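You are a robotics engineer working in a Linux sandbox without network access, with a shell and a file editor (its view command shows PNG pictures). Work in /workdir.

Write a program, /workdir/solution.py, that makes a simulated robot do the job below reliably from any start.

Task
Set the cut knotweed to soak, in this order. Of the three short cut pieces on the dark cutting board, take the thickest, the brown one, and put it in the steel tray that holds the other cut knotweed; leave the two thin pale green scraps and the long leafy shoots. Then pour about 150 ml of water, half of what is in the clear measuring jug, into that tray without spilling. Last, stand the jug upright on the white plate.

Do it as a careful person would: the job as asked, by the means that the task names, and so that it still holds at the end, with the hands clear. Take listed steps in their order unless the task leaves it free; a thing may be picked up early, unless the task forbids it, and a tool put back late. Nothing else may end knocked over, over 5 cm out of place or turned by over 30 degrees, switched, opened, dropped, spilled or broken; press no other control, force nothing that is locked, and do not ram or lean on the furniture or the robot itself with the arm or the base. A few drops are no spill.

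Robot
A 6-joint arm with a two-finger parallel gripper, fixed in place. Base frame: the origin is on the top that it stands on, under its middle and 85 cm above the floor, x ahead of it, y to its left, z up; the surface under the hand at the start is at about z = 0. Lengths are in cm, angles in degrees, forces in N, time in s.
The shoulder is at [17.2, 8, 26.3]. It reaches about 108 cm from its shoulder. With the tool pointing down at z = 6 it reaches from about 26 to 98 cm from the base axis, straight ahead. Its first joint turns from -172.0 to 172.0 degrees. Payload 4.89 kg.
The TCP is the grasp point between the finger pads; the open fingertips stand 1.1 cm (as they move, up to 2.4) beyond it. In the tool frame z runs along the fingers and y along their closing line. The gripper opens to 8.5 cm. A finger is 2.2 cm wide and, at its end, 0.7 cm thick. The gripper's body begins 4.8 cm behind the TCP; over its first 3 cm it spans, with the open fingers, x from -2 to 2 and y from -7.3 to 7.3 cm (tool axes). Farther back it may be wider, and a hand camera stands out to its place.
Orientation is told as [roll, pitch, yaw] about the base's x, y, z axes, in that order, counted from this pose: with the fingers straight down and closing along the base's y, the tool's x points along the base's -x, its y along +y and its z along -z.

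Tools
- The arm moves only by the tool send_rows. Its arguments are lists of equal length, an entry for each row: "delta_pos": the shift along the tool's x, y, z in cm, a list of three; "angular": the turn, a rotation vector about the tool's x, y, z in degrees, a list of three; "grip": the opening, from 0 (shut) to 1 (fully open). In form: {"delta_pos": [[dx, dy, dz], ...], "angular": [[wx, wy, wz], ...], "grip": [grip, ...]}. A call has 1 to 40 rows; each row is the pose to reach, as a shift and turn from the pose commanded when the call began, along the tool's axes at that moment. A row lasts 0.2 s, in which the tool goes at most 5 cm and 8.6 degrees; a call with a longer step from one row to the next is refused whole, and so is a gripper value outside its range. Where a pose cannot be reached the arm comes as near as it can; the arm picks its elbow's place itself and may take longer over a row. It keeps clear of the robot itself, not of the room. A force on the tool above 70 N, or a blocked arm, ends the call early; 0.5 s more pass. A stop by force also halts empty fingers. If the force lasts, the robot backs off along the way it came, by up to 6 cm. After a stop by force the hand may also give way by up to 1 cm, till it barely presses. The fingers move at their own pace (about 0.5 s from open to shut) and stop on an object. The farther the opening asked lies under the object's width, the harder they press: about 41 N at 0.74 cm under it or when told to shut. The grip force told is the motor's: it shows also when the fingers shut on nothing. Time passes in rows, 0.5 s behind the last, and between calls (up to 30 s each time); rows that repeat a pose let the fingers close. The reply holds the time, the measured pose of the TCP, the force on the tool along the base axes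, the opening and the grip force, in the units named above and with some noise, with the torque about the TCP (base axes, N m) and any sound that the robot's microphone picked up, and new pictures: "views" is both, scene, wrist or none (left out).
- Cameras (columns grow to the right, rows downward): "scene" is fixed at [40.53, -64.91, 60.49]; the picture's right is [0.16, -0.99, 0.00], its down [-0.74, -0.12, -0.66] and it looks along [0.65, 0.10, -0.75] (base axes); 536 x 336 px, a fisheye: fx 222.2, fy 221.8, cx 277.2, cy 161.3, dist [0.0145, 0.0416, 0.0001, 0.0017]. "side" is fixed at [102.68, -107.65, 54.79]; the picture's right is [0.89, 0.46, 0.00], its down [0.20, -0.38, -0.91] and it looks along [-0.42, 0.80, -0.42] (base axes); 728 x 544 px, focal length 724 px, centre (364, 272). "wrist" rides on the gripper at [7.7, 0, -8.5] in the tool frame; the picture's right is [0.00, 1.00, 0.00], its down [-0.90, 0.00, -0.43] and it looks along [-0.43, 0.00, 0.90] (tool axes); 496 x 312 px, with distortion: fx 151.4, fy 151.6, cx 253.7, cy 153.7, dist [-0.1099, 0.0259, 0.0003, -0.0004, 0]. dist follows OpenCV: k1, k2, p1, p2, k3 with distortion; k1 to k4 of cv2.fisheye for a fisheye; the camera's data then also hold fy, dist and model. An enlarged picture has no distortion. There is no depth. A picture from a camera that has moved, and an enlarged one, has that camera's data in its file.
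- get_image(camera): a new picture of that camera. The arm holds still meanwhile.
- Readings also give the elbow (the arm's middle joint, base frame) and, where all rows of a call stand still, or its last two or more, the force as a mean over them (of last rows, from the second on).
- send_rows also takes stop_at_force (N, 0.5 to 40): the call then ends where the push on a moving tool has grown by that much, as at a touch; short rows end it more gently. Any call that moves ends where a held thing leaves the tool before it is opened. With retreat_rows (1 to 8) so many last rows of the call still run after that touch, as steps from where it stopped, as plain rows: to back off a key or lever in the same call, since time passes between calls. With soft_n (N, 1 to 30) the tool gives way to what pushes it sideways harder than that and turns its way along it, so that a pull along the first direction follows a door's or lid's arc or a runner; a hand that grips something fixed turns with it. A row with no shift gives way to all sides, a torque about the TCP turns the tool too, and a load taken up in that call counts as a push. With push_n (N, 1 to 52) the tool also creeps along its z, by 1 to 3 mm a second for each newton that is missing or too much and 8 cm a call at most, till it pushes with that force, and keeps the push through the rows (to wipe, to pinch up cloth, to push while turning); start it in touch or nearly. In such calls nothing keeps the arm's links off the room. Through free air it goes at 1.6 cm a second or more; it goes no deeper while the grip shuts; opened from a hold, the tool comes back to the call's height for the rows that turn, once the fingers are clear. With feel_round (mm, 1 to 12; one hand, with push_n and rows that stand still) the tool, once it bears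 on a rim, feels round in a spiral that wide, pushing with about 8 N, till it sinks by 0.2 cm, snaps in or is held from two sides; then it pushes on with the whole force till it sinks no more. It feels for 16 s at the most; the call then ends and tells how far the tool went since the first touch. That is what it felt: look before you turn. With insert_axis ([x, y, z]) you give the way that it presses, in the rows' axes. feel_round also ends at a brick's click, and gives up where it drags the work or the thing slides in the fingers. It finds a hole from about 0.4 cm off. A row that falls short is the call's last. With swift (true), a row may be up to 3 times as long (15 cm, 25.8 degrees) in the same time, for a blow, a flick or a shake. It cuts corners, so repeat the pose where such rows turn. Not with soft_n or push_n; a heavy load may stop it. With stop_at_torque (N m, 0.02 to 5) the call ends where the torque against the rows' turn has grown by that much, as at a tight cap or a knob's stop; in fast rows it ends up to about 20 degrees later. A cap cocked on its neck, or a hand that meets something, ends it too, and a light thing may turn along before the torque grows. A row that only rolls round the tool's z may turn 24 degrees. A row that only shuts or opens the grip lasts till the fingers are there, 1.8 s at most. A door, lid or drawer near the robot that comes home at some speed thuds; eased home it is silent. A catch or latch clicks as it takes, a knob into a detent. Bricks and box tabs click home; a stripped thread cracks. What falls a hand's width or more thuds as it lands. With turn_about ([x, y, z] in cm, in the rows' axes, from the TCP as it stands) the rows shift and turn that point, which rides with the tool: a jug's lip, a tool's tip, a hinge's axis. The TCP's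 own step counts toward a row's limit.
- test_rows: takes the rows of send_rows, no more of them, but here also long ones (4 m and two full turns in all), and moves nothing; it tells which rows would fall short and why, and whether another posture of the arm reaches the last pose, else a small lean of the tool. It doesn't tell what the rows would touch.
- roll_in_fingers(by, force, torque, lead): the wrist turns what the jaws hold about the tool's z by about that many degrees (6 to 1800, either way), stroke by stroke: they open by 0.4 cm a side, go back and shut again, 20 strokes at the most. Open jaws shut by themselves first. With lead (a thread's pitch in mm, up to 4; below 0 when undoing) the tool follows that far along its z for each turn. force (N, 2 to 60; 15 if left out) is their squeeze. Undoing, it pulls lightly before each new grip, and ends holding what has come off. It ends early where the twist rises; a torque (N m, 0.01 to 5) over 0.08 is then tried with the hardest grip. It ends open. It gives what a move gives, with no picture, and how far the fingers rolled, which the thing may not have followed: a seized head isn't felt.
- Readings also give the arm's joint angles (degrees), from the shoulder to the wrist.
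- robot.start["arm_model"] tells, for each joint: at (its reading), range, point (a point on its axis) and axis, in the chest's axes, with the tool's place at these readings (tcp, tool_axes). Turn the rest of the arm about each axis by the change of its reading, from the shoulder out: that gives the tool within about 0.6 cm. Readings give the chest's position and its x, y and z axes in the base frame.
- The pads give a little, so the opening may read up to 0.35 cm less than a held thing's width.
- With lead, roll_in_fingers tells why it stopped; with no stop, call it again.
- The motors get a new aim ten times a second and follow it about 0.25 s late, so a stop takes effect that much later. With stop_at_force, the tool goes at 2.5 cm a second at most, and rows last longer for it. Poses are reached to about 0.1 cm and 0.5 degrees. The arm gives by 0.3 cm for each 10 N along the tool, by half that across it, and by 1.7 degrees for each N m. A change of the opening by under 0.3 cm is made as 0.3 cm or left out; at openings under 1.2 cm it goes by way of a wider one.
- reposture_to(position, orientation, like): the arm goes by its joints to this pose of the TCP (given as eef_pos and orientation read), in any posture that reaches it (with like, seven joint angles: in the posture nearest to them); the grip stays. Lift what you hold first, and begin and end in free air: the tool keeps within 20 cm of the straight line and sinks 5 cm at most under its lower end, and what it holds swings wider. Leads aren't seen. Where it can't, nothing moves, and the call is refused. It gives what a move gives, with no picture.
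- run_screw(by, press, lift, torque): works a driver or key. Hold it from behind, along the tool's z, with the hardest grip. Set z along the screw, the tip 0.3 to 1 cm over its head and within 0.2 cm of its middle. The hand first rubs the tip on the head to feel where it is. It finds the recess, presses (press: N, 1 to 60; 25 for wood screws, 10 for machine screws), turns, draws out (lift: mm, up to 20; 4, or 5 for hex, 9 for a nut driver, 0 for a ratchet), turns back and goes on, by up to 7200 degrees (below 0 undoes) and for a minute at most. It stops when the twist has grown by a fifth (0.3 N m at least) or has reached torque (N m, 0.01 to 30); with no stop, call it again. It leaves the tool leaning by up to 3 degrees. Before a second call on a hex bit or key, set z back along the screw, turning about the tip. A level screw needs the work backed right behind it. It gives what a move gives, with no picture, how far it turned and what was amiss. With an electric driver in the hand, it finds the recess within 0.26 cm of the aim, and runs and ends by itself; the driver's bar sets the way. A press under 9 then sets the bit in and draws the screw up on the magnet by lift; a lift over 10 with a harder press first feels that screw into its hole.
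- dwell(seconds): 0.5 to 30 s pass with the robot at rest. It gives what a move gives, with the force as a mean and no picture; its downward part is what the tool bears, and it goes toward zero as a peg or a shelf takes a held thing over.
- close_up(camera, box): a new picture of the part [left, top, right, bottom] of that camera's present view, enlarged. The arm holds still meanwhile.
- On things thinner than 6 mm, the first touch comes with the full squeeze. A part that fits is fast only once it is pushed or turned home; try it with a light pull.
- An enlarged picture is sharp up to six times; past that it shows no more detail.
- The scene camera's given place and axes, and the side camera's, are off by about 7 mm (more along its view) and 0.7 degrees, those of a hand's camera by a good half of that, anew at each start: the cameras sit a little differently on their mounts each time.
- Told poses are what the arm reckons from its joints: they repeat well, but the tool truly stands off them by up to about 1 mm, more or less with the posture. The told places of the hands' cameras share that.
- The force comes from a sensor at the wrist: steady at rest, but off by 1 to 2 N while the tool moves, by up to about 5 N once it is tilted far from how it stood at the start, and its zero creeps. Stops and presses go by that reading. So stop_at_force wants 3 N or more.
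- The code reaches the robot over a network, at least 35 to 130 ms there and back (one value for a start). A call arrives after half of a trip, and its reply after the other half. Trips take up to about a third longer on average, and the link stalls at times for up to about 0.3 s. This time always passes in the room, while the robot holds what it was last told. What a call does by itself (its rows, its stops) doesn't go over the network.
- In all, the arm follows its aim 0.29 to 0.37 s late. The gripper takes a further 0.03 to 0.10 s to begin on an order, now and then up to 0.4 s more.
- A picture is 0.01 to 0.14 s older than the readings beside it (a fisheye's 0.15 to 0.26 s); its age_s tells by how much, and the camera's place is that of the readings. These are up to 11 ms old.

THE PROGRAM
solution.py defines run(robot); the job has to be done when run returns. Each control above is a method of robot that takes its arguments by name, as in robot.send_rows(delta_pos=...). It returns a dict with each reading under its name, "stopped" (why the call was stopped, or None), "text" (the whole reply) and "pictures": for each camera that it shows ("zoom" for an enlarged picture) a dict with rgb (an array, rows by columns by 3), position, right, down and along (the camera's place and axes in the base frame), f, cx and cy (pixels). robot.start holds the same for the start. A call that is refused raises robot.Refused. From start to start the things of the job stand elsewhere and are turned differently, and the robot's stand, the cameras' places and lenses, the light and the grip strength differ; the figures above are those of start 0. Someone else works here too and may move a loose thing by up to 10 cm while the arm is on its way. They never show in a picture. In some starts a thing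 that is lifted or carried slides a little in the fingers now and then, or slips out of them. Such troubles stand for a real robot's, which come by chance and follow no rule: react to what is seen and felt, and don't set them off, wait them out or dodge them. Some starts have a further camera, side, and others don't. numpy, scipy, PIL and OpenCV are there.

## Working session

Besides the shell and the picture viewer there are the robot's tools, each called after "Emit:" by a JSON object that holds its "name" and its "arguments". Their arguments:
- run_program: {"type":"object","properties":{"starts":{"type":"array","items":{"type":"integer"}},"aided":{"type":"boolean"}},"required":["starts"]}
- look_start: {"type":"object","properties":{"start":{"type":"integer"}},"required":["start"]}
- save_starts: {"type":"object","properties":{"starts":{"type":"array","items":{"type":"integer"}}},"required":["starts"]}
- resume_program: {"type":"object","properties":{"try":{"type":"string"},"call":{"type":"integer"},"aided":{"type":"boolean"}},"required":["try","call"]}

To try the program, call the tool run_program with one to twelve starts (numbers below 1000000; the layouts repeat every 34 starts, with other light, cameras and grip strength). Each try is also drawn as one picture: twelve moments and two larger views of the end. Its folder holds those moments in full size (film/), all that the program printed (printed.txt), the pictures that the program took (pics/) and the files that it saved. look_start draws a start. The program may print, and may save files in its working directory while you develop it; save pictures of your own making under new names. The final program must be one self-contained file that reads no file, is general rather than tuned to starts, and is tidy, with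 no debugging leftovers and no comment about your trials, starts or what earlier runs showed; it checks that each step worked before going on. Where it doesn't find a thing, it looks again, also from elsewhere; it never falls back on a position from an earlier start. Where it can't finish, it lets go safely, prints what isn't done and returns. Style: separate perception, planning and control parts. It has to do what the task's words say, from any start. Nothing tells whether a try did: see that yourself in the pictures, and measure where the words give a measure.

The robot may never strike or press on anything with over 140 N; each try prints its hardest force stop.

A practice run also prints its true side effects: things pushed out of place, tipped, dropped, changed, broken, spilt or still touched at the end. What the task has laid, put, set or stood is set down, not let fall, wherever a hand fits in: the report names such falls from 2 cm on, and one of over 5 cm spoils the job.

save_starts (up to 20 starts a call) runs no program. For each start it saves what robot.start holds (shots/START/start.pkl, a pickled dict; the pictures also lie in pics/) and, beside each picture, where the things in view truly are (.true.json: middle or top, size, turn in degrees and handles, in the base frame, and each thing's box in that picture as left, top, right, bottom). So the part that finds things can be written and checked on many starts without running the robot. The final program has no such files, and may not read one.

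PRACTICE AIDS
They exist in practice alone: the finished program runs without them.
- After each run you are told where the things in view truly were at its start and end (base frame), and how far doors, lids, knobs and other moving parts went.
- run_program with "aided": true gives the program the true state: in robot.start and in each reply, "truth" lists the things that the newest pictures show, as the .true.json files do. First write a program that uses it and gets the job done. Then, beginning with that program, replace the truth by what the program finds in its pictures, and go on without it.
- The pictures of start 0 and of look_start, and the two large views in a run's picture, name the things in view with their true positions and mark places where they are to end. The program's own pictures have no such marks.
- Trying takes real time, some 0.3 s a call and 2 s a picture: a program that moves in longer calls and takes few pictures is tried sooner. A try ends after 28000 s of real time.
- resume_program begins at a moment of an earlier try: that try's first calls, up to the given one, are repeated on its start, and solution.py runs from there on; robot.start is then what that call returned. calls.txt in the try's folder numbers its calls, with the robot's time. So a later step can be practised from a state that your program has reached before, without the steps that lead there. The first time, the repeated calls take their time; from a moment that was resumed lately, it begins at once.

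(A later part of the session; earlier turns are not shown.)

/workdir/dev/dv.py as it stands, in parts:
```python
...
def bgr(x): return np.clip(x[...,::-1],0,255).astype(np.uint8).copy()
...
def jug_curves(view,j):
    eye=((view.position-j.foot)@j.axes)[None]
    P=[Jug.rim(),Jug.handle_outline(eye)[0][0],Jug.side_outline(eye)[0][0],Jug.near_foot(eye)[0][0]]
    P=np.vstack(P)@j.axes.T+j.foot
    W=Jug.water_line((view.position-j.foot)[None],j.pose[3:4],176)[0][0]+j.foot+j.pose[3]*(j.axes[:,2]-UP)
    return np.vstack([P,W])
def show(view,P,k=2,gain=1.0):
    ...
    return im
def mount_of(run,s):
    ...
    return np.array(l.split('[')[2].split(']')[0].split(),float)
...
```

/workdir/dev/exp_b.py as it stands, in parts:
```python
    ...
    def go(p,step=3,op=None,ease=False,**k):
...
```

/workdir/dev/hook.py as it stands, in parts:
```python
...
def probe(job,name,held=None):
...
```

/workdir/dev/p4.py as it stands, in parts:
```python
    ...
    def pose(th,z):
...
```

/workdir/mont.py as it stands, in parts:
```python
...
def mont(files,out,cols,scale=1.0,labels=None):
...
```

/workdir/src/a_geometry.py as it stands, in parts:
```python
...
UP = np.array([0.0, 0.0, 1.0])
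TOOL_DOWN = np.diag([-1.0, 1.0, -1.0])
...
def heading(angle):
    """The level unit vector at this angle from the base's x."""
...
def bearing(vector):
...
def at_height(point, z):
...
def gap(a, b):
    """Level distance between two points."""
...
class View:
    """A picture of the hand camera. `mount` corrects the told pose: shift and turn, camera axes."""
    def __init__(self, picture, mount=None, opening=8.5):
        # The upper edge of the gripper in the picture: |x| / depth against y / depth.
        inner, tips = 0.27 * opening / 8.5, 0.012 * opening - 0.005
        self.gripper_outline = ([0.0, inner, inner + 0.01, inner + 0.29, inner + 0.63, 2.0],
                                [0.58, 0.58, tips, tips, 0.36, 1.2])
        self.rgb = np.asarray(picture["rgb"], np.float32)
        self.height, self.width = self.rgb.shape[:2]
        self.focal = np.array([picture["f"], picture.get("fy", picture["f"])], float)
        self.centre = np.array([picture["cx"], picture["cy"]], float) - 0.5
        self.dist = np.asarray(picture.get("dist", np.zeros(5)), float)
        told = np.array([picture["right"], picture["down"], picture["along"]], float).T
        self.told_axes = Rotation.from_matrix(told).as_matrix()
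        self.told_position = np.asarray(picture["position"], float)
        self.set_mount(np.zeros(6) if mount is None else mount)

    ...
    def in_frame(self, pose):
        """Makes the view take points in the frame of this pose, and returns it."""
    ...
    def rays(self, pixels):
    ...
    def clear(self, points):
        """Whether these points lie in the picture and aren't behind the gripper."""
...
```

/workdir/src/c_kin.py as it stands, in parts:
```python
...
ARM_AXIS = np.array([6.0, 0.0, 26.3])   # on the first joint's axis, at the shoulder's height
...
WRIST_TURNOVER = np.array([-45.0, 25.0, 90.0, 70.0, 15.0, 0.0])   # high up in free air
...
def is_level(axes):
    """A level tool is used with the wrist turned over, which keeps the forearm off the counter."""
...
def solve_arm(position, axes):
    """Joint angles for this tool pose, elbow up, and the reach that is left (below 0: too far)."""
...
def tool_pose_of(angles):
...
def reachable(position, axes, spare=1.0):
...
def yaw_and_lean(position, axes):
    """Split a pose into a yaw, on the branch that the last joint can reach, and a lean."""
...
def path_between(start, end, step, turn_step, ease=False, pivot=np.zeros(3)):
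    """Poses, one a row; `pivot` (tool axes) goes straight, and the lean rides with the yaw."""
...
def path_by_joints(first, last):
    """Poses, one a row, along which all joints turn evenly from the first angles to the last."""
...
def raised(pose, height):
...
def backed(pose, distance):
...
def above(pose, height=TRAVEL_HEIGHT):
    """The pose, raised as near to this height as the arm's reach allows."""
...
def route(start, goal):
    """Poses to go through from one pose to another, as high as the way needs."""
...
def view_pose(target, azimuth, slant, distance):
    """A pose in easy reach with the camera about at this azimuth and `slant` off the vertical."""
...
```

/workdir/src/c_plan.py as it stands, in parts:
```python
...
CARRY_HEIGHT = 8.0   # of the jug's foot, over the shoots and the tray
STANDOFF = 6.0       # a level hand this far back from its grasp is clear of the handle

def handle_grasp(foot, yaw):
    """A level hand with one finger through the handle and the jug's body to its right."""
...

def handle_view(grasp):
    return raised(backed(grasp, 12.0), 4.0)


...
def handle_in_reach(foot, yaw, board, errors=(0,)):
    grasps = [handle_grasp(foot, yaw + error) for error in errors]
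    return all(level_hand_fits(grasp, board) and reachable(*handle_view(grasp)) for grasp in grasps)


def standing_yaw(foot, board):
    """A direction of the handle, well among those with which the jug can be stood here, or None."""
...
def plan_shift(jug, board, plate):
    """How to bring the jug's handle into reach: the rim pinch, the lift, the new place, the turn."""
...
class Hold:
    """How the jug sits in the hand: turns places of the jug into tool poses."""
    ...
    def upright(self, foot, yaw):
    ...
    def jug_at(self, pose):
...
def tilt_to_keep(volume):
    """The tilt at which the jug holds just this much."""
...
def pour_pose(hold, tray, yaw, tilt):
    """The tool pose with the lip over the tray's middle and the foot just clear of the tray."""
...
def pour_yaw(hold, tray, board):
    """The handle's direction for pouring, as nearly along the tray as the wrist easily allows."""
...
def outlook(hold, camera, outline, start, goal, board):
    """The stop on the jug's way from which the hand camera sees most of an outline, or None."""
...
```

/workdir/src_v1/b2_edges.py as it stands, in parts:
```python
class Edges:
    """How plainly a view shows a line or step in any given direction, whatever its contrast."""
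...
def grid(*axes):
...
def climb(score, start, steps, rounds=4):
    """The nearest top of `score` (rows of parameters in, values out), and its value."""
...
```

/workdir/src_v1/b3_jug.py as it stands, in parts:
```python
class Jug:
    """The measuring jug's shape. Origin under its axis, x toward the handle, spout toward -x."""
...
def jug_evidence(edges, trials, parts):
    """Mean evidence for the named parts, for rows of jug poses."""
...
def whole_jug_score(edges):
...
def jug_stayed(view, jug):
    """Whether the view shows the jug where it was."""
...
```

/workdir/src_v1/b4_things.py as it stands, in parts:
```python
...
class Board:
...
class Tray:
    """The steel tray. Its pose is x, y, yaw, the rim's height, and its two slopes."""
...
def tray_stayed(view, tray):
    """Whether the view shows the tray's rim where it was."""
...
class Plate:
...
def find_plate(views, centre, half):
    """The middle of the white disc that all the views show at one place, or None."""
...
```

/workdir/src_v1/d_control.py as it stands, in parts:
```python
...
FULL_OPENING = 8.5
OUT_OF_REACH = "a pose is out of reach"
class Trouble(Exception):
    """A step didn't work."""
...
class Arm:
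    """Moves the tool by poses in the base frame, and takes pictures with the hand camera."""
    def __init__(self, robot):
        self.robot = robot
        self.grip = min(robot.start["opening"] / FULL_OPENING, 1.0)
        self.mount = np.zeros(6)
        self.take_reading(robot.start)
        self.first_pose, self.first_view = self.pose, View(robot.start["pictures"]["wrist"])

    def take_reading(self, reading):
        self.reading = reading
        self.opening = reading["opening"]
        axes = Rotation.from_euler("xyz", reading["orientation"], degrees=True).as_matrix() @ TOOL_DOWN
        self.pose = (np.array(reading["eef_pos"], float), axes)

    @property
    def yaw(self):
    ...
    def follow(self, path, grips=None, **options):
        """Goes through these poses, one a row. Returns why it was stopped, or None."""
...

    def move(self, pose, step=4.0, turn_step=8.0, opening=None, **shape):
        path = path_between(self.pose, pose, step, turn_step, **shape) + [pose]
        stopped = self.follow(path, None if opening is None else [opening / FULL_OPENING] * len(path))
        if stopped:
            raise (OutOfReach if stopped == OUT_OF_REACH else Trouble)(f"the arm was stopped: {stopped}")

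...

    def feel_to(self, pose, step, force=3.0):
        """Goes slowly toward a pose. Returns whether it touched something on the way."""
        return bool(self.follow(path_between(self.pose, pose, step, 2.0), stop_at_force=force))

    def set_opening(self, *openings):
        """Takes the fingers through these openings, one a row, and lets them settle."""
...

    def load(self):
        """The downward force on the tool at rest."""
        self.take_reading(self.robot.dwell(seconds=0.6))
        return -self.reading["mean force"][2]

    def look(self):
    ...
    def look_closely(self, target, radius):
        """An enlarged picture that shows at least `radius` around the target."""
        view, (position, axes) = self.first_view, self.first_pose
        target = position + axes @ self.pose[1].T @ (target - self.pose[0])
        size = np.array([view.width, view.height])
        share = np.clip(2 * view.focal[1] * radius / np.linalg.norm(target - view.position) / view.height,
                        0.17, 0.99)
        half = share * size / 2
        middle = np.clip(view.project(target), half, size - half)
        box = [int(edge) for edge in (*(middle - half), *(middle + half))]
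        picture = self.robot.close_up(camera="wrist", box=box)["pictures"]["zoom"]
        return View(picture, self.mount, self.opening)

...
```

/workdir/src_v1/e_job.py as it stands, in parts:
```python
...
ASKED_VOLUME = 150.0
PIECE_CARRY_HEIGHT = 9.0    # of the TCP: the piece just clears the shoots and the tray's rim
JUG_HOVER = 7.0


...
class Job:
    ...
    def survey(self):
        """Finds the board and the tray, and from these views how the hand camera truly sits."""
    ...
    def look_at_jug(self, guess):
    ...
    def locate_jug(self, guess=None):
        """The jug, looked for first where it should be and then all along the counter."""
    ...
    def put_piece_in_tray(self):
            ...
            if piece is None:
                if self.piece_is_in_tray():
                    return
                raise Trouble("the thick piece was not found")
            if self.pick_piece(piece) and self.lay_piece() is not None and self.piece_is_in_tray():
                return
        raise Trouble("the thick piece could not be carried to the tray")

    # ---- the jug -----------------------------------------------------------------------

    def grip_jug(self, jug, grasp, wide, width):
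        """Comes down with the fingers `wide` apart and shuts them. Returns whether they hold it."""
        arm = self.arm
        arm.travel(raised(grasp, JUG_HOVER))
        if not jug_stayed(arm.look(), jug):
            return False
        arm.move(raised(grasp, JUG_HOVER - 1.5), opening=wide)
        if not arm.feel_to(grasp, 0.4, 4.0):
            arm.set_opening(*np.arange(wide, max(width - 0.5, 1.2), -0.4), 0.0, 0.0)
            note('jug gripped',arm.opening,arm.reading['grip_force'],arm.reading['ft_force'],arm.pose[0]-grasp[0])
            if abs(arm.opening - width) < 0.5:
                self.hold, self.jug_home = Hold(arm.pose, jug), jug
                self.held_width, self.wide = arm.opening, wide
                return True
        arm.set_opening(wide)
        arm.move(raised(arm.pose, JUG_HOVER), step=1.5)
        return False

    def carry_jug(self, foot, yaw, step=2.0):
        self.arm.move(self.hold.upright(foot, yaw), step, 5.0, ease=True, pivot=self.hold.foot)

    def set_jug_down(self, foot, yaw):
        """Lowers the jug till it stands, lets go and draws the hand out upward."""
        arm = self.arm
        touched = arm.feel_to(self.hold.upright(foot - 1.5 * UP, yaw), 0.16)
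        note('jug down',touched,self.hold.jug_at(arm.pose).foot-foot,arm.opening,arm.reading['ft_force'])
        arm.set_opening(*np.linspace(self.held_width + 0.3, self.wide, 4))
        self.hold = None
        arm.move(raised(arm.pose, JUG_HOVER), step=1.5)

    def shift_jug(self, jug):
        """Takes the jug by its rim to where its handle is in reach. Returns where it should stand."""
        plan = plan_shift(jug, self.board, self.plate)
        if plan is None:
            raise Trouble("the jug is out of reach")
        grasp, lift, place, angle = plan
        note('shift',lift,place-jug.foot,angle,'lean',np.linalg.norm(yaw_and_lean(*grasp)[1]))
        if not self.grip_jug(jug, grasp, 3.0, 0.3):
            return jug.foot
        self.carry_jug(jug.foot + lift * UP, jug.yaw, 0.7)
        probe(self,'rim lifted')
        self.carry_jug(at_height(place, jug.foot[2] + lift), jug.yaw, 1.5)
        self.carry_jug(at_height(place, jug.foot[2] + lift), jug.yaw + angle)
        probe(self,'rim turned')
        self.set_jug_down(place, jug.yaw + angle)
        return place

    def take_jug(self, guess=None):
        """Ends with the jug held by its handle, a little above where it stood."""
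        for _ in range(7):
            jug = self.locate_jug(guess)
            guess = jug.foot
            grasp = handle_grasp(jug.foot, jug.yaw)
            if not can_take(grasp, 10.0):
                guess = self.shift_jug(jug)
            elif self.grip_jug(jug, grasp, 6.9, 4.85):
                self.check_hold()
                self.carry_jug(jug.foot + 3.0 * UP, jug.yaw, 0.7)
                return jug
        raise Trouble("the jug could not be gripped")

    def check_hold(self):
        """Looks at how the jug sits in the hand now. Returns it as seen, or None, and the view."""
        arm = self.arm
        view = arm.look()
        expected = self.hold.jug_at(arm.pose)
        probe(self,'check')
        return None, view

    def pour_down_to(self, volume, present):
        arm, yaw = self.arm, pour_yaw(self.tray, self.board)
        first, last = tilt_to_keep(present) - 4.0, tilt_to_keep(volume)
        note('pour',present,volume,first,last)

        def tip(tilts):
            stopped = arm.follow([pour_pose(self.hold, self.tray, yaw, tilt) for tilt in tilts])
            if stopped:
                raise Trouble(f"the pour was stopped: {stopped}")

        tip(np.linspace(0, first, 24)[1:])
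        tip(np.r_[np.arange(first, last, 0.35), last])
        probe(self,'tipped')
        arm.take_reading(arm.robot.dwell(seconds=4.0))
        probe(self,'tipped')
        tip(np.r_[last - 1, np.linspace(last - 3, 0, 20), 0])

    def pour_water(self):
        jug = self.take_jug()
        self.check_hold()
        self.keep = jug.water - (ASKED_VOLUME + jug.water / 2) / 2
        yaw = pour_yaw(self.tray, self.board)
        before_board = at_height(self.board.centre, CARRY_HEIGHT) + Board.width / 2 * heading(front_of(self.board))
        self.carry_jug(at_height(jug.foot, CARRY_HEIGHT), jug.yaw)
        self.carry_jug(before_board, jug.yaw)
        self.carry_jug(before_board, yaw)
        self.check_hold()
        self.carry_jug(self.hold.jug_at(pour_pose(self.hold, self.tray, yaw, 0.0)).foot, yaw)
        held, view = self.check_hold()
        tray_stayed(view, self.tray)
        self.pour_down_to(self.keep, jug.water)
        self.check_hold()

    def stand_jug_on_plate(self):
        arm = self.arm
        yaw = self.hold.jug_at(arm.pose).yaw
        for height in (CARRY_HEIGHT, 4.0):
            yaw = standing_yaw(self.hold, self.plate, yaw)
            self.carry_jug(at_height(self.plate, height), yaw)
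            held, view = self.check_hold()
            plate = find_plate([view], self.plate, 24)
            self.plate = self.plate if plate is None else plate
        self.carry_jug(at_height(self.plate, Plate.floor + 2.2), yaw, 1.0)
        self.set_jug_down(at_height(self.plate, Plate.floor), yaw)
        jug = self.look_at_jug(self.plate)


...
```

```bash
cd /workdir && python3 - <<'E'
p='src/d_control.py'; s=open(p).read()
s=s.replace("""        self.pose = (np.array(reading["eef_pos"], float), axes)
""","""        self.pose = (np.array(reading["eef_pos"], float), axes)
        self.angles = np.delete(reading["joint angles"], 2)     # the third one is no real joint
""")
s=s.replace("""        self.first_pose, self.first_view = self.pose, View(robot.start["pictures"]["wrist"])
""","""        self.camera = View(robot.start["pictures"]["wrist"], opening=1.0).in_frame(self.pose)
""")
s=s.replace("""        view, (position, axes) = self.first_view, self.first_pose
        target = position + axes @ self.pose[1].T @ (target - self.pose[0])
""","""        view, target = self.camera, self.pose[1].T @ (target - self.pose[0])
""")
old=s[s.index("    def move(self"):s.index("    def feel_to")]
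new='''    def go(self, path, opening=None):
        """Follows a path that has to be free."""
        stopped = self.follow(path, None if opening is None else [opening / FULL_OPENING] * len(path))
        if stopped:
            raise (OutOfReach if stopped == OUT_OF_REACH else Trouble)(f"the arm was stopped: {stopped}")

    def move(self, pose, step=4.0, turn_step=8.0, opening=None, **shape):
        self.go(path_between(self.pose, pose, step, turn_step, **shape) + [pose], opening)

    def turn_wrist_over(self, pose):
        """Goes up, changes between the wrist's two postures, and ends at this high pose."""
        before = WRIST_TURNOVER * [1, 1, 1, 1, np.sign(self.angles[4]), 1]
        after = before * [1, 1, 1, 1, -1, 1]
        self.move(above(self.pose))
        self.go(path_by_joints(self.angles, before))
        position, axes = tool_pose_of(after)
        self.take_reading(self.robot.reposture_to(
            position=position.tolist(), like=np.insert(after, 2, 0.0).tolist(),
            orientation=Rotation.from_matrix(axes @ TOOL_DOWN.T).as_euler("xyz", degrees=True).tolist()))
        if self.angles[4] * after[4] < 0:
            raise Trouble("the wrist did not turn over")
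        self.go(path_by_joints(self.angles, solve_arm(*pose)[0]))

    def travel(self, pose, opening=FULL_OPENING):
        """Goes to a pose with an empty hand, above everything on the counter."""
        if is_level(pose[1]) != (self.angles[4] < 0):
            self.turn_wrist_over(above(pose))
        first, *legs = route(self.pose, pose)
        if first[0][2] > self.pose[0][2] + 0.3:
            self.move(first)
        for leg in legs:
            if leg is legs[-1] or leg[0][2] > pose[0][2] + 0.3 or gap(leg[0], pose[0]) > 0.3:
                self.move(leg, opening=opening)

'''
s=s.replace(old,new)
s=s.replace('''    def load(self):
        """The downward force on the tool at rest."""
        self.take_reading(self.robot.dwell(seconds=0.6))
''','''    def rest(self, seconds):
        """Holds still. Returns the mean downward force on the tool meanwhile."""
        self.take_reading(self.robot.dwell(seconds=seconds))
''')
open(p,'w').write(s.rstrip()+"\n")

p='src/c_plan.py'; s=open(p).read()
s=s.replace('''def handle_view(grasp):
    return raised(backed(grasp, 12.0), 4.0)
''','''def withdrawn(grasp):
    """Where the hand is clear of the jug: behind a level grasp, above any other."""
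    return backed(grasp, STANDOFF) if is_level(grasp[1]) else raised(grasp, STANDOFF)


def last_look(grasp):
    """The pose on the way to a grasp from which the hand camera still sees the whole jug."""
    return raised(backed(grasp, 12.0), 4.0) if is_level(grasp[1]) else raised(grasp, 7.0)
''').replace("reachable(*handle_view(grasp))","reachable(*last_look(grasp))")
s=s.replace("STANDOFF = 6.0       # a level hand this far back from its grasp is clear of the handle","STANDOFF = 6.0       # a hand this far back from its grasp is clear of the jug")
open(p,'w').write(s.rstrip()+"\n")

p='src/e_job.py'; s=open(p).read()
s=s[:s.index("    # ---- the jug ---")]
s=s.replace("JUG_HOVER = 7.0\n","")
s+='''    # ---- the jug -----------------------------------------------------------------------

    def grip_jug(self, jug, grasp, wide, width):
        """Feels its way in with the fingers `wide` apart and shuts them. Returns whether they hold."""
        arm = self.arm
        arm.travel(last_look(grasp), wide if is_level(grasp[1]) else FULL_OPENING)
        if not jug_stayed(arm.look(), jug):
            return False
        arm.move(withdrawn(grasp), step=2.0, opening=wide)
        if not arm.feel_to(grasp, 0.4, 5.0):
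            arm.set_opening(*np.arange(wide, 1.2, -0.5), 0.0, 0.0)
            note('jug gripped',arm.opening,arm.reading['grip_force'],arm.reading['ft_force'],arm.pose[0]-grasp[0])
            if abs(arm.opening - width) < 0.3:
                self.hold, self.jug_home = Hold(arm.pose, jug), jug
                self.held_width, self.wide = arm.opening, wide
                jug_stayed(arm.look(), jug)
                return True
        arm.set_opening(wide)
        arm.move(withdrawn(arm.pose), step=1.0)
        return False

    def carry_jug(self, foot, yaw, step=2.0):
        self.arm.move(self.hold.upright(foot, yaw), step, 5.0, ease=True, pivot=self.hold.foot)

    def release_jug(self):
        arm = self.arm
        arm.set_opening(*np.linspace(self.held_width + 0.5, self.wide, 3))
        self.hold = None
        arm.move(withdrawn(arm.pose), step=1.0)

    def set_jug_down(self, foot, yaw):
        """Lowers the jug till it stands, lets go and draws the hand out."""
        arm = self.arm
        if self.hold.jug_at(arm.pose).foot[2] > foot[2] + 2.6:
            self.carry_jug(foot + 2.5 * UP, yaw, 1.0)
        touched = arm.feel_to(self.hold.upright(foot - 1.5 * UP, yaw), 0.16, 4.0)
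        note('jug down',touched,self.hold.jug_at(arm.pose).foot-foot,arm.opening,arm.reading['ft_force'])
        self.release_jug()

    def shift_jug(self, jug):
        """Takes the jug by its rim to where its handle is in reach. Returns where it should stand."""
        plan = plan_shift(jug, self.board, self.plate)
        if plan is None:
            raise Trouble("the jug is out of reach")
        grasp, lift, place, angle = plan
        note('shift',lift,place-jug.foot,angle,'lean',np.linalg.norm(yaw_and_lean(*grasp)[1]))
        if not self.grip_jug(jug, grasp, 3.0, 0.3):
            return jug.foot
        self.carry_jug(jug.foot + lift * UP, jug.yaw, 0.7)
        self.carry_jug(at_height(place, jug.foot[2] + lift), jug.yaw, 1.5)
        self.carry_jug(at_height(place, jug.foot[2] + lift), jug.yaw + angle)
        self.set_jug_down(place, jug.yaw + angle)
        return place

    def take_jug(self, guess=None):
        """Ends with the jug held by its handle, lifted above where it stood."""
        for _ in range(7):
            jug = self.locate_jug(guess)
            guess = jug.foot
            if not handle_in_reach(jug.foot, jug.yaw, self.board):
                guess = self.shift_jug(jug)
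            elif self.grip_jug(jug, handle_grasp(jug.foot, jug.yaw), 2.6, 1.0):
                self.carry_jug(at_height(jug.foot, CARRY_HEIGHT), jug.yaw, 1.0)
                return jug
        raise Trouble("the jug could not be gripped")

    def look_on_the_way(self, outline, goal):
        """Carries the jug to a stop before the goal, and returns a view of the outline from there."""
        arm = self.arm
        held = self.hold.jug_at(arm.pose)
        stop = outlook(self.hold, arm.camera, outline, (held.foot, held.yaw), goal, self.board)
        if stop is None:
            raise Trouble("there is no way to carry the jug")
        self.carry_jug(*stop)
        return arm.look()

    def pour_down_to(self, volume, present, yaw):
        arm = self.arm
        first, last = tilt_to_keep(present) - 5.0, tilt_to_keep(volume)
        note('pour',present,volume,first,last)

        def tip(tilts):
            arm.go([pour_pose(self.hold, self.tray, yaw, tilt) for tilt in tilts])

        def weigh():
            arm.rest(1.0)
            note('weigh',[arm.rest(1.0) for _ in range(3)],arm.reading['torque'])

        weigh()
        tip(np.linspace(0, first, 24)[1:])
        weigh()
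        tip(np.r_[np.arange(first, last, 0.35), last])
        note('tipped',[arm.rest(1.0) for _ in range(5)])
        probe(self,'tipped')
        tip(np.linspace(last - 1, first, 8))
        weigh()
        tip(np.r_[np.linspace(first, 0, 20), 0])
        weigh()

    def pour_water(self):
        jug = self.take_jug()
        self.keep = jug.water - (ASKED_VOLUME + jug.water / 2) / 2
        yaw = pour_yaw(self.hold, self.tray, self.board)
        goal = self.hold.jug_at(pour_pose(self.hold, self.tray, yaw, 0.0)).foot, yaw
        view = self.look_on_the_way(self.tray.centre + Tray.rim @ self.tray.axes.T, goal)
        note('TRAYVIEW',self.tray.pose)
        tray_stayed(view, self.tray)
        self.carry_jug(*goal)
        self.pour_down_to(self.keep, jug.water, yaw)

    def stand_jug_on_plate(self):
        foot = self.plate + Plate.floor * UP
        yaw = standing_yaw(foot, self.board)
        view = self.look_on_the_way(self.plate + Plate.outline, (at_height(foot, CARRY_HEIGHT), yaw))
        note('PLATEVIEW',self.plate)
        find_plate([view], self.plate, 24)
        self.carry_jug(at_height(foot, CARRY_HEIGHT), yaw)
        self.arm.look()
        self.set_jug_down(foot, yaw)
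        jug = self.look_at_jug(self.plate)


def run(robot):
    job = Job(Arm(robot))
    job.survey()
    job.put_piece_in_tray()
    job.pour_water()
    job.stand_jug_on_plate()
'''
open(p,'w').write(s)
E
sh mk.sh
cat > dev/turnover.py <<'E'
exec(open('/workdir/dev/dv.py').read())
def note(*a): pass
P=pickle.load(open('dev/layouts.pkl','rb'))
worst=[]
for s,T in enumerate(P):
    t=T['measuring jug']; ax=np.array(t['centre'])-1.35*heading(t['yaw']); jug=Jug([ax[0],ax[1],t['yaw'],4.3,0,0,0])
    plate=at_height(T['side plate']['centre'],0); tc=np.array(T['steel tray']['centre'])
    board=Board([tc[0]-14.6,tc[1]+-11.2,-50.6])
    if not handle_in_reach(jug.foot,jug.yaw,board):
        g,lift,place,angle=plan_shift(jug,board,plate); jug=Jug([place[0],place[1],jug.yaw+angle,4.3,0,0,0])
    tr_=bearing(ARM_AXIS-jug.foot)
    poses=[above(view_pose(at_height(jug.foot,1),tr_,30,33)),above(last_look(handle_grasp(jug.foot,jug.yaw))),above(withdrawn(handle_grasp(at_height(plate,.65),standing_yaw(at_height(plate,.65),board)))),above(view_pose(at_height(plate,1),bearing(ARM_AXIS-plate)+40,45,33))]
    row=[]
    for p in poses:
        q=solve_arm(*p)[0]; path=path_by_joints(q,WRIST_TURNOVER*[1,1,1,1,np.sign(q[4]),1])
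        row.append((round(p[0][2]),round(min(x[0][2] for x in path)),len(path)))
    print(s,row) if s%6==0 or min(r[1] for r in row)<20 else 0
print(tool_pose_of(WRIST_TURNOVER)[0],tool_pose_of(WRIST_TURNOVER*[1,1,1,1,-1,1])[0])
E
python3 dev/turnover.py
```

```text
0 [(24, 23, 15), (22, 24, 12), (22, 24, 18), (22, 22, 20)]
6 [(24, 23, 16), (22, 24, 14), (22, 23, 20), (22, 23, 20)]
12 [(24, 23, 15), (22, 25, 12), (22, 24, 17), (22, 22, 19)]
18 [(24, 23, 17), (22, 24, 14), (22, 24, 15), (22, 22, 18)]
24 [(24, 23, 16), (22, 25, 13), (22, 23, 21), (22, 23, 21)]
30 [(24, 23, 15), (22, 24, 15), (22, 24, 19), (22, 22, 20)]
[ 71.69 -13.69  36.75] [ 77.96 -19.95  45.61]
```

Emit:
{"name": "run_program", "arguments": {"starts": [49,55,36,56], "aided": true}}

```text
start 49: the program ran to its end; ended at 249 s after 172 calls; force stops 0; side effects: none; picture: runs/019_start49/film.png
truly, at the start (base frame, cm): knotweed piece middle [60.9, -13.8, 2.6], turned 125.0 degrees; steel tray middle [82.6, -6.6, 2.6], turned -52.0 degrees; measuring jug middle [59.3, -55.8, 7.3], turned -10.0 degrees; side plate middle [32.0, -35.4, 1.0], turned 38.0 degrees; leafy tip of the slender knotweed shoot middle [62.7, -8.2, 3.4], turned 159.0 degrees; sixth length of the stout knotweed shoot middle [62.0, -8.9, 2.6], turned 136.0 degrees; fifth length of the stout knotweed shoot middle [65.6, -12.2, 2.7], turned 140.0 degrees; fifth length of the slender knotweed shoot middle [67.5, -11.3, 2.5], turned 135.0 degrees; fourth length of the split knotweed shoot middle [66.9, -5.9, 2.5], turned 123.0 degrees; leafy tip of the stout knotweed shoot middle [58.7, -4.5, 2.8], turned 134.0 degrees; fourth length of the stout knotweed shoot middle [69.0, -15.3, 2.8], turned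 133.0 degrees; fourth length of the slender knotweed shoot middle [69.6, -13.4, 2.5], turned 135.0 degrees; third length of the split knotweed shoot middle [70.5, -10.5, 2.6], turned 131.0 degrees; fifth length of the split knotweed shoot middle [65.1, -2.9, 2.4], turned 113.0 degrees; third length of the slender knotweed shoot middle [72.7, -16.8, 2.6], turned 130.0 degrees; leafy tip of the split knotweed shoot middle [63.8, 1.6, 2.9], turned 112.0 degrees
truly, at the end (base frame, cm): knotweed piece middle [83.4, -2.2, 1.5], turned 31.0 degrees; steel tray middle [82.6, -6.5, 2.6], turned -52.0 degrees; measuring jug middle [33.2, -35.1, 7.9], turned 10.0 degrees; side plate middle [32.0, -35.4, 1.0], turned 38.0 degrees; kitchen scale tare button middle [26.1, 0.6, 1.9], slid to -0.0 (shut 0.0, open 0.2)
truly, parts that move: kitchen scale tare button slides from 0 (shut) to 2 (open) mm: -0 at the start, -0 to -0 on the way, -0 at the end

start 55: the program ran to its end; ended at 300 s after 172 calls; force stops 0; side effects: none; picture: runs/019_start55/film.png
truly, at the start (base frame, cm): knotweed piece middle [66.3, -31.3, 2.6], turned 132.0 degrees; steel tray middle [82.6, -6.6, 2.6], turned -53.0 degrees; measuring jug middle [84.0, -51.3, 7.3], turned -144.0 degrees; side plate middle [34.0, -31.7, 1.0], turned 150.0 degrees
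truly, at the end (base frame, cm): knotweed piece middle [82.4, -0.4, 1.5], turned -143.0 degrees; steel tray middle [82.6, -6.6, 2.6], turned -53.0 degrees; measuring jug middle [70.0, -53.0, 7.3], turned 66.0 degrees; side plate middle [34.0, -31.7, 1.0], turned 150.0 degrees; knotweed stub middle [69.5, -25.7, 2.3], turned 143.0 degrees; thin knotweed offcut middle [65.3, -23.9, 2.3], turned 126.0 degrees; second length of the stout knotweed shoot middle [75.6, -23.4, 2.8], turned 127.0 degrees; butt end of the stout knotweed shoot middle [80.9, -28.6, 2.8], turned 141.0 degrees; third length of the stout knotweed shoot middle [72.3, -19.2, 2.8], turned 130.0 degrees; second length of the slender knotweed shoot middle [76.8, -21.7, 2.7], turned 131.0 degrees; butt end of the slender knotweed shoot middle [82.1, -27.2, 2.8], turned 140.0 degrees; cutting board middle [68.0, -17.7, 1.0], turned -51.0 degrees; third length of the slender knotweed shoot middle [72.7, -16.9, 2.6], turned 130.0 degrees; fourth length of the stout knotweed shoot middle [69.0, -15.4, 2.8], turned 133.0 degrees; butt end of the split knotweed shoot middle [83.6, -22.5, 2.8], turned 140.0 degrees; second length of the split knotweed shoot middle [76.2, -16.2, 2.7], turned 139.0 degrees
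truly, parts that move: induction plate heat dial turns from 210 (shut) to 0 (open) degrees: 210 at the start, 210 to 210 on the way, 210 at the end
CRASH 
  File "solution.py", line 1577, in run
    job.pour_water()
    ~~~~~~~~~~~~~~^^
  File "solution.py", line 1551, in pour_water
    jug = self.take_jug()
  File "solution.py", line 1515, in take_jug
    raise Trouble("the jug could not be gripped")
<run_path>.Trouble: the jug could not be gripped

start 36: the program ran to its end; ended at 410 s after 255 calls; force stops 0; side effects: none; picture: runs/019_start36/film.png
truly, at the start (base frame, cm): knotweed piece middle [52.9, -17.7, 2.6], turned 53.0 degrees; steel tray middle [82.6, -6.6, 2.6], turned -52.0 degrees; measuring jug middle [81.8, -69.4, 7.3], turned -130.0 degrees; side plate middle [60.8, -59.9, 1.0], turned 36.0 degrees; thin knotweed offcut middle [65.3, -23.9, 2.3], turned 126.0 degrees; knotweed stub middle [69.5, -25.7, 2.3], turned 143.0 degrees
truly, at the end (base frame, cm): knotweed piece middle [79.8, 0.4, 1.8], turned 112.0 degrees; steel tray middle [82.6, -6.5, 2.6], turned -52.0 degrees; measuring jug middle [62.0, -59.0, 7.9], turned 38.0 degrees; side plate middle [60.8, -59.9, 1.0], turned 36.0 degrees; knotweed stub middle [69.5, -25.7, 2.3], turned 143.0 degrees; thin knotweed offcut middle [65.3, -23.9, 2.3], turned 126.0 degrees; butt end of the stout knotweed shoot middle [80.9, -28.6, 2.8], turned 141.0 degrees; second length of the stout knotweed shoot middle [75.6, -23.4, 2.8], turned 127.0 degrees; butt end of the slender knotweed shoot middle [82.2, -27.2, 2.8], turned 140.0 degrees; second length of the slender knotweed shoot middle [76.8, -21.6, 2.7], turned 131.0 degrees; third length of the stout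 knotweed shoot middle [72.3, -19.2, 2.8], turned 130.0 degrees
truly, parts that move: induction plate heat dial turns from 210 (shut) to 0 (open) degrees: 210 at the start, 210 to 210 on the way, 210 at the end
solution.py:1598: RuntimeWarning: invalid value encountered in arccos
  if j: note('  ',name,j.axes.T@(np.array(t['centre'])-j.foot-j.axes@[1.35,0,7.27]),'tilt',t['tilt'],'vs',np.degrees(np.arccos(j.axes[2,2])),'yaw',wrap(t['yaw']-j.yaw),'open',arm.opening)

start 56: the program ran to its end; ended at 283 s after 187 calls; force stops 0; side effects: none; picture: runs/019_start56/film.png
truly, at the start (base frame, cm): knotweed piece middle [45.5, -4.4, 2.6], turned -134.0 degrees; steel tray middle [72.0, 4.0, 2.6], turned -52.0 degrees; measuring jug middle [75.8, -70.0, 7.3], turned -119.0 degrees; side plate middle [35.1, -36.9, 1.0], turned -61.0 degrees; thin knotweed offcut middle [54.7, -13.3, 2.3], turned 126.0 degrees; leafy tip of the slender knotweed shoot middle [52.1, 2.4, 3.4], turned 159.0 degrees; fifth length of the stout knotweed shoot middle [55.0, -1.6, 2.7], turned 140.0 degrees; sixth length of the stout knotweed shoot middle [51.4, 1.7, 2.6], turned 136.0 degrees; knotweed stub middle [58.9, -15.1, 2.3], turned 143.0 degrees; fourth length of the stout knotweed shoot middle [58.4, -4.7, 2.8], turned 133.0 degrees; cutting board middle [57.4, -7.1, 1.0], turned -51.0 degrees; leafy tip of the stout knotweed shoot middle [48.0, 6.1, 2.8], turned 134.0 degrees; fifth length of the slender knotweed shoot middle [56.8, -0.7, 2.5], turned 135.0 degrees; fourth length of the slender knotweed shoot middle [59.0, -2.8, 2.5], turned 135.0 degrees; third length of the stout knotweed shoot middle [61.7, -8.6, 2.8], turned 130.0 degrees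; third length of the slender knotweed shoot middle [62.1, -6.2, 2.6], turned 130.0 degrees
truly, at the end (base frame, cm): knotweed piece middle [71.5, 9.5, 1.5], turned -141.0 degrees; steel tray middle [72.0, 4.1, 2.6], turned -52.0 degrees; measuring jug middle [36.5, -36.8, 7.9], turned 11.0 degrees; side plate middle [35.1, -36.9, 1.0], turned -61.0 degrees; thin knotweed offcut middle [54.7, -13.3, 2.3], turned 126.0 degrees; knotweed stub middle [58.9, -15.1, 2.3], turned 143.0 degrees
truly, parts that move: induction plate heat dial turns from 210 (shut) to 0 (open) degrees: 210 at the start, 210 to 210 on the way, 210 at the end; top larder cabinet drawer slides from 0 (shut) to 495 (open) mm: 0 at the start, 0 to 0 on the way, 0 at the end
```

```bash
cd /workdir && grep -v ' f z' runs/019_start55/notes.txt | sed -n '8,60p' | cut -c1-170; for s in 49 36 56; do echo == $s; grep -E 'gripped|stayed|weigh|tipped|pour|plate|jug' runs/019_start$s/notes.txt | cut -c1-150; done
```

```text
[21 41] place [-5.    3.5  -0.14] 1829
[25 49] tray stayed 0.10 0.36
[27 54] piece down True [-0.03 -0.    0.29] 1.37 (0.40 -0.10 0.40)
[32 60] piece [82.4  -0.68 36.62] 0.74 0.00
[36 67] plate [ 34.05 -31.84   0.  ] 0.90
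[36 67] water ((83.20 -51.04)) [0.06]
[42 75] jug [  85.3   -50.5  -144.38    4.36    0.  ] 0.41 0.28 304.13
[42 75] shift 1.50 [-16.  -4.   0.] -150 lean 3.50
[44 80] jug stayed [-0.2 -0.1  0. ] 0.40
[47 88] jug gripped 0.47 20.00 (-0.60 -1.20 0.40) [ 0.02 -0.02  0.03]
[48 88] jug stayed [-0.1 -0.2  0. ] 0.33
[70 117] jug down True [-0.14  0.03  0.06] 0.47 (-0.20 0.40 -1.90)
[80 133] jug [ 69.43 -54.43  66.38   4.37   0.  ] 0.45 0.32 304.94
[87 146] jug stayed [ 0.2  -0.15  0.  ] 0.17
[97 164] jug [ 69.43 -54.43  66.38   4.36   0.  ] 0.45 0.32 304.13
[104 176] jug stayed [ 0.1 -0.1  0. ] 0.16
[114 195] jug [ 69.43 -54.43  66.38   4.36   0.  ] 0.46 0.33 304.13
[121 207] jug stayed [ 0.15 -0.1   0.  ] 0.16
[131 225] jug [ 69.43 -54.43  66.38   4.36   0.  ] 0.45 0.32 304.13
[138 238] jug stayed [ 0.1  -0.05  0.  ] 0.16
[148 256] jug [ 69.43 -54.43  66.38   4.37   0.  ] 0.45 0.32 304.94
[155 269] jug stayed [ 0.2 -0.2  0. ] 0.18
[165 287] jug [ 69.43 -54.43  66.38   4.36   0.  ] 0.45 0.32 304.13
[172 299] jug stayed [ 0.15 -0.05  0.  ] 0.16
[172 299] Traceback (most recent call last):
  File "solution.py", line 1621, in run
    try: _run(Proxy(robot))
         ~~~~^^^^^^^^^^^^^^
  File "solution.py", line 1577, in run
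    job.pour_water()
    ~~~~~~~~~~~~~~^^
  File "solution.py", line 1551, in pour_water
    jug = self.take_jug()
  File "solution.py", line 1515, in take_jug
    raise Trouble("the jug could not be gripped")
<run_path>.Trouble: the jug could not be gripped

== 49
[21 39] gripped 1.31 27.00
[25 46] tray stayed 0.14 0.38
[36 63] plate [ 31.98 -35.27   0.  ] 1.00
[42 72] jug [ 57.7  -55.49 -10.38   4.36   0.  ] 0.38 0.28 304.13
[44 74] jug stayed [-0.15 -0.05  0.  ] 0.27
[47 82] jug gripped 0.51 41.30 (-0.60 -0.80 0.40) [-0.04 -0.02  0.  ]
[48 82] jug stayed [-0.3  -0.05  0.  ] 0.21
[56 90] jug down True [ 0.06 -0.02  0.14] 0.51 (0.20 0.10 -4.50)
[66 104] jug [ 57.57 -55.73   6.88   4.36   0.  ] 0.39 0.27 304.13
[73 117] jug stayed [ 0.   -0.05  0.  ] 0.25
[76 126] jug gripped 0.96 43.40 (-1.70 2.90 2.30) [-0.02  0.02  0.  ]
[77 126] jug stayed [ 0.15 -0.2   0.  ] 0.14
[86 137] tray stayed 0.22 0.26
[94 147] pour 304.13 153.10 55.35 68.30
[98 154] weigh (4.22 4.23 4.21) (0.42 0.39 -0.32)
[108 167] weigh (4.15 4.13 4.12) (0.10 0.25 -0.38)
[121 185] tipped (2.95 2.83 2.78 2.73 2.71)
[122 185]    tipped [ 0.21 -0.11 -0.23] tilt 69 vs 68.30 yaw 4.23 open 0.96
[128 194] weigh (2.89 2.86 2.86) (0.09 0.21 -0.29)
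[138 207] weigh (2.51 2.51 2.55) (0.30 0.35 -0.32)
[147 216] plate [ 31.73 -35.32   0.  ] 1.09
[160 231] jug down True [-0.03 -0.    0.61] 0.96 (-1.40 3.10 0.40)
[172 249] jug [ 31.43 -35.3    9.62   2.52   0.65] 0.35 0.32 158.65
== 36
[21 38] gripped 1.36 16.90
[25 46] tray stayed 0.00 0.38
[36 62] plate [ 60.68 -59.81   0.  ] 1.10
[42 71] jug [  82.69  -68.24 -130.      4.44    0.  ] 0.42 0.29 310.62
[45 78] jug stayed [ 0.05 -0.05  0.  ] 0.32
[48 86] jug gripped 0.72 26.50 (2.00 0.20 1.50) [ 0.02 -0.    0.06]
[58 102] jug [  82.45  -68.27 -130.      4.41    0.  ] 0.43 0.30 308.18
[61 109] jug stayed [ 0.1  -0.05  0.  ] 0.31
[64 117] jug gripped 0.72 26.60 (2.00 0.50 3.30) [-0.01  0.04  0.07]
[74 133] jug [  82.18  -68.3  -130.38    4.43    0.  ] 0.43 0.31 309.81
[77 139] jug stayed [0.   0.05 0.  ] 0.31
[80 147] jug gripped 0.68 27.00 (1.20 1.10 1.10) [-0.03  0.03  0.04]
[90 163] jug [  81.81  -68.3  -131.62    4.43    0.  ] 0.43 0.30 309.81
[93 170] jug stayed [ 0.  -0.1  0. ] 0.29
[96 178] jug gripped 0.64 27.00 (1.70 0.10 1.30) [ 0.03 -0.    0.12]
[106 194] jug [  81.57  -68.57 -134.38    4.47    0.  ] 0.42 0.29 313.06
[108 198] jug stayed [-0.1 -0.1  0. ] 0.51
[111 206] jug gripped 0.56 26.30 (0.30 -0.80 1.30) [ 0.05 -0.03  0.04]
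[112 206] jug stayed [0.   0.15 0.  ] 0.40
[142 245] jug down True [-0.04 -0.05  0.04] 0.56 (1.30 1.90 -1.30)
[152 262] jug [ 59.3  -42.93  61.12   4.4    0.  ] 0.41 0.29 307.37
[159 274] jug stayed [-0.05 -0.05  0.  ] 0.22
[162 282] jug gripped 0.96 26.90 (-0.80 2.30 0.00) [-0.02  0.06 -0.01]
[163 282] jug stayed [0.1 0.1 0. ] 0.12
[170 291] tray stayed 0.10 0.25
[178 301] pour 307.37 155.53 55.20 68.15
[182 308] weigh (3.85 3.83 3.80) (0.32 0.30 -0.23)
[192 321] weigh (4.24 4.22 4.21) (0.04 0.10 -0.35)
[205 340] tipped (2.42 2.29 2.23 2.21 2.21)
[206 340]    tipped [ 0.18 -0.17 -0.06] tilt 69 vs 68.20 yaw -0.17 open 0.96
[212 350] weigh (2.33 2.34 2.30) (0.00 0.11 -0.12)
[222 363] weigh (2.08 2.08 2.10) (0.18 0.25 -0.24)
[229 371] plate [ 60.48 -59.86   0.  ] 1.13
[242 387] jug down True [-0.04 -0.1   0.08] 0.96 (-0.80 2.40 -1.70)
[255 410] jug [ 60.8  -59.97  38.75   2.37   0.65] 0.44 0.31 147.11
== 56
[21 38] gripped 1.33 36.10
[25 45] tray stayed 0.10 0.37
[36 63] plate [ 35.1  -36.89   0.  ] 1.09
[42 72] jug [  76.55  -68.76 -118.75    4.43    0.  ] 0.43 0.31 309.81
[44 76] jug stayed [0.   0.15 0.  ] 0.34
[47 83] jug gripped 0.56 34.90 (0.90 -0.70 0.40) [0.01 0.01 0.05]
[48 83] jug stayed [ 0.05 -0.2   0.  ] 0.24
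[72 113] jug down True [0.07 0.01 0.02] 0.56 (0.80 -0.20 -1.60)
[82 127] jug [ 62.94 -58.82  43.5    4.37   0.  ] 0.44 0.31 304.94
[89 141] jug stayed [-0.25  0.2   0.  ] 0.23
[92 149] jug gripped 0.96 35.70 (-0.30 0.30 0.80) [-0.03  0.    0.  ]
[93 149] jug stayed [0.1 0.  0. ] 0.16
[102 162] tray stayed 0.36 0.18
[108 171] pour 304.94 153.70 55.32 68.26
[112 177] weigh (6.54 6.51 6.53) (0.51 -0.01 0.18)
[122 190] weigh (6.52 6.53 6.53) (0.23 -0.19 0.05)
[135 209] tipped (5.10 4.96 4.92 4.87 4.88)
[136 209]    tipped [ 0.18 -0.64 -0.26] tilt 68 vs 67.90 yaw 8.19 open 0.96
[142 218] weigh (4.49 4.52 4.53) (0.18 -0.16 0.14)
[152 230] weigh (5.76 5.78 5.77) (0.48 -0.19 0.12)
[161 241] plate [ 35.15 -36.74   0.  ] 1.12
[174 256] jug down True [-0.13 -0.04  0.67] 0.96 (0.40 -0.10 -1.80)
[187 282] jug [ 35.17 -37.27  10.75   2.44   0.65] 0.40 0.33 152.49
```

```bash
cd /workdir && cat > dev/q2.py <<'E'
exec(open('/workdir/dev/dv.py').read())
def note(*a): pass
import re
rng=np.random.default_rng(0); ims=[]
run=int(sys.argv[1])
for s in map(int,sys.argv[2:]):
    L=load(run,s); m=mount_of(run,s); jug=None; n=0
    for l in open(f'runs/{run:03d}_start{s}/notes.txt'):
        a=re.match(r'\[(\d+) \d+\] jug \[(.*?)\]',l)
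        if a: jug=Jug(np.r_[np.array(a[2].split(),float),0,0])
        a=re.match(r'\[(\d+) \d+\] jug stayed',l)
        if a:
            e=next(e for e in L if e['name']==a[1]); v=View(e['pic'],m,e['last']['opening'])
            if v.axes[2,2]<-0.6: continue
            n+=1
            if n>2: continue
            E=[Edges(v)]; parts=['far_water','water','sides','foot','rim','handle']
            sc=whole_jug_score(E); pose,val=climb(sc,jug.pose,[0.1,0.1,0,0,0,0,0],2)
            ev=jug_evidence(E,pose[None],parts)
            F=[]
            for k in range(60):
                p=jug.pose.copy(); p[:2]+=rng.uniform(2,10)*heading(rng.uniform(0,360))[:2]
                q,w=climb(sc,p,[0.1,0.1,0,0,0,0,0],2)
                if gap(q,p)<0.5: F.append(w)
            print(s,a[1],'open',e['last']['opening'],'val %.2f'%val,{k:round(float(x[0]),2) for k,x in ev.items()},'false',np.sort(F)[-3:],len(F))
            ims.append(show(v,jug_curves(v,Jug(pose)),2)[100:520,380:])
mont(ims[:6],'v/a.png',3,0.8)
E
python3 dev/q2.py 19 49 55 36 56
```

```text
49 73 open 2.64 val 0.25 {'far_water': 0.0, 'water': 0.0, 'sides': 0.05, 'foot': 0.0, 'rim': 0.39, 'handle': 0.4} false [0.04 0.05 0.14] 18
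49 77 open 0.96 val 0.14 {'far_water': 0.0, 'water': 0.0, 'sides': 0.0, 'foot': 0.0, 'rim': 0.32, 'handle': 0.13} false [0.06 0.06 0.08] 44
55 87 open 2.56 val 0.17 {'far_water': 0.0, 'water': 0.0, 'sides': 0.14, 'foot': 0.0, 'rim': 0.21, 'handle': 0.27} false [0.06 0.08 0.08] 23
55 104 open 2.63 val 0.16 {'far_water': 0.0, 'water': 0.0, 'sides': 0.11, 'foot': 0.0, 'rim': 0.2, 'handle': 0.25} false [0.07 0.08 0.08] 27
36 159 open 2.56 val 0.22 {'far_water': 0.0, 'water': 0.0, 'sides': 0.13, 'foot': 0.0, 'rim': 0.24, 'handle': 0.41} false [0.06 0.07 0.08] 16
36 163 open 0.96 val 0.12 {'far_water': 0.0, 'water': 0.0, 'sides': 0.02, 'foot': 0.0, 'rim': 0.24, 'handle': 0.15} false [0.05 0.08 0.08] 45
56 89 open 2.57 val 0.23 {'far_water': 0.0, 'water': 0.0, 'sides': 0.07, 'foot': 0.0, 'rim': 0.28, 'handle': 0.43} false [0.06 0.08 0.12] 20
56 93 open 0.96 val 0.16 {'far_water': 0.08, 'water': 0.04, 'sides': 0.0, 'foot': 0.0, 'rim': 0.23, 'handle': 0.24} false [0.05 0.08 0.09] 35
```

View /workdir/v/a.png

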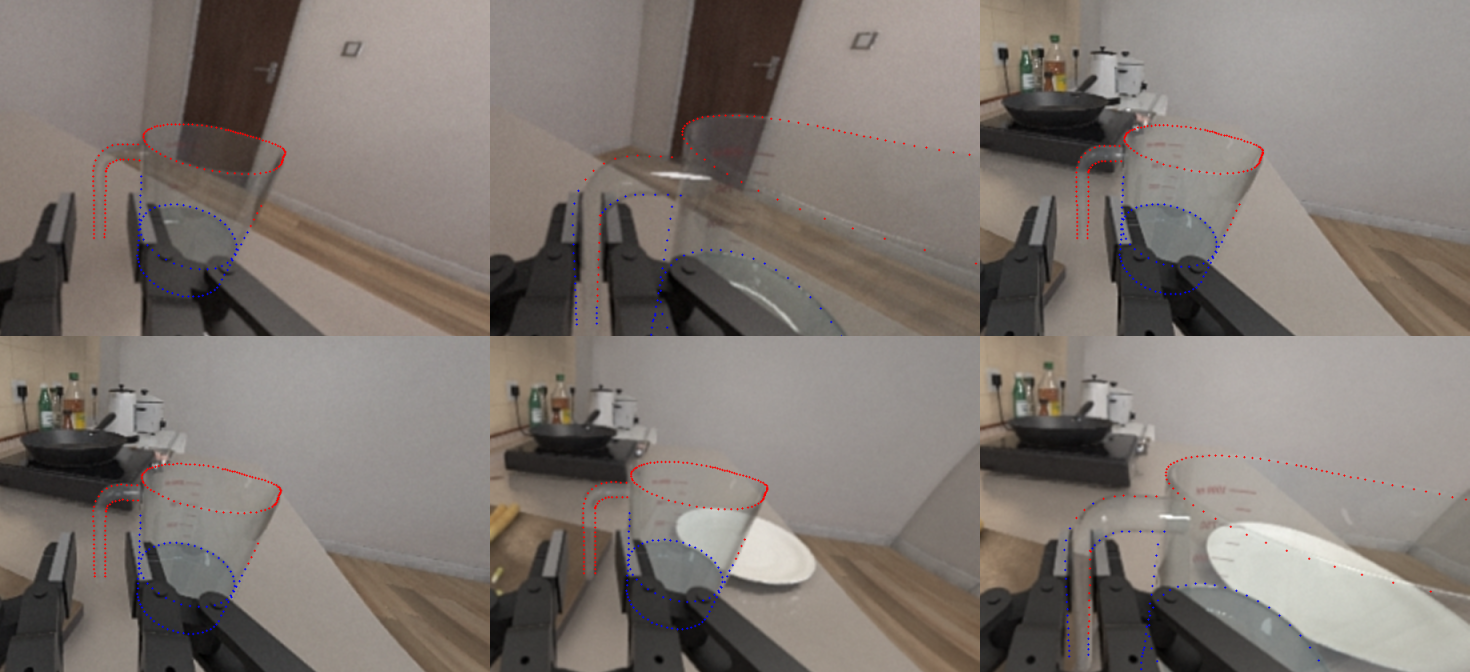

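```bash
cd /workdir && python3 - <<'E'
p='src/a_geometry.py'; s=open(p).read()
old=s[s.index("        inner, tips = 0.27"):s.index("        self.rgb = np.asarray(picture")]
new='''        finger, tips = 0.045 * opening, 0.007 * opening + 0.035
        self.gripper_outline = (finger + np.array([-0.1, -0.09, 0.16, 0.25, 0.52, 1.0, 1.7]),
                                [0.58, tips, tips, 0.27, 0.32, 0.70, 1.2])
'''
s=s.replace(old,new); open(p,'w').write(s)
E
python3 dev/q2.py 19 49 55 36 56
cat > dev/q3.py <<'E'
exec(open('/workdir/dev/dv.py').read())
ims=[]
for s in (49,55,36,56):
    L=load(19,s); m=mount_of(19,s); seen=set()
    for e in L:
        if e['pic'] is None or 'dist' not in e['pic'] or e['pic']['rgb'].shape[1]!=496 or not np.any(e['pic']['dist']): continue
        o=e['last']['opening']; k=0 if o<1.2 else 1 if o<3 and o>2.4 else 2 if o>8 else None
        if k is None or k in seen: continue
        seen.add(k); v=View(e['pic'],m,o)
        px=grid(np.arange(496.),np.arange(312.)); c=v.clear(v.position+20*v.rays(px)).reshape(496,312).T
        im=bgr(v.rgb*1.3); im[cv2.morphologyEx(c.astype(np.uint8),cv2.MORPH_GRADIENT,np.ones((2,2)))>0]=(0,0,255); ims.append(im[130:])
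mont(ims,'v/a.png',3,1.0)
E
python3 dev/q3.py
```

```text
49 73 open 2.64 val 0.28 {'far_water': 0.36, 'water': 0.17, 'sides': 0.12, 'foot': 0.0, 'rim': 0.38, 'handle': 0.31} false [0.12 0.13 0.14] 26
49 77 open 0.96 val 0.14 {'far_water': 0.18, 'water': 0.1, 'sides': 0.04, 'foot': 0.0, 'rim': 0.3, 'handle': 0.06} false [0.05 0.06 0.06] 40
55 87 open 2.56 val 0.22 {'far_water': 0.44, 'water': 0.22, 'sides': 0.18, 'foot': 0.0, 'rim': 0.2, 'handle': 0.23} false [0.08 0.09 0.09] 19
55 104 open 2.63 val 0.20 {'far_water': 0.39, 'water': 0.18, 'sides': 0.16, 'foot': 0.0, 'rim': 0.18, 'handle': 0.23} false [0.06 0.07 0.1 ] 27
36 159 open 2.56 val 0.23 {'far_water': 0.32, 'water': 0.15, 'sides': 0.16, 'foot': 0.0, 'rim': 0.25, 'handle': 0.28} false [0.05 0.07 0.08] 22
36 163 open 0.96 val 0.16 {'far_water': 0.35, 'water': 0.16, 'sides': 0.11, 'foot': 0.0, 'rim': 0.23, 'handle': 0.1} false [0.07 0.09 0.09] 45
56 89 open 2.57 val 0.26 {'far_water': 0.4, 'water': 0.18, 'sides': 0.13, 'foot': 0.0, 'rim': 0.29, 'handle': 0.31} false [0.05 0.06 0.06] 22
56 93 open 0.96 val 0.18 {'far_water': 0.39, 'water': 0.19, 'sides': 0.05, 'foot': 0.0, 'rim': 0.25, 'handle': 0.13} false [0.05 0.06 0.06] 38
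```

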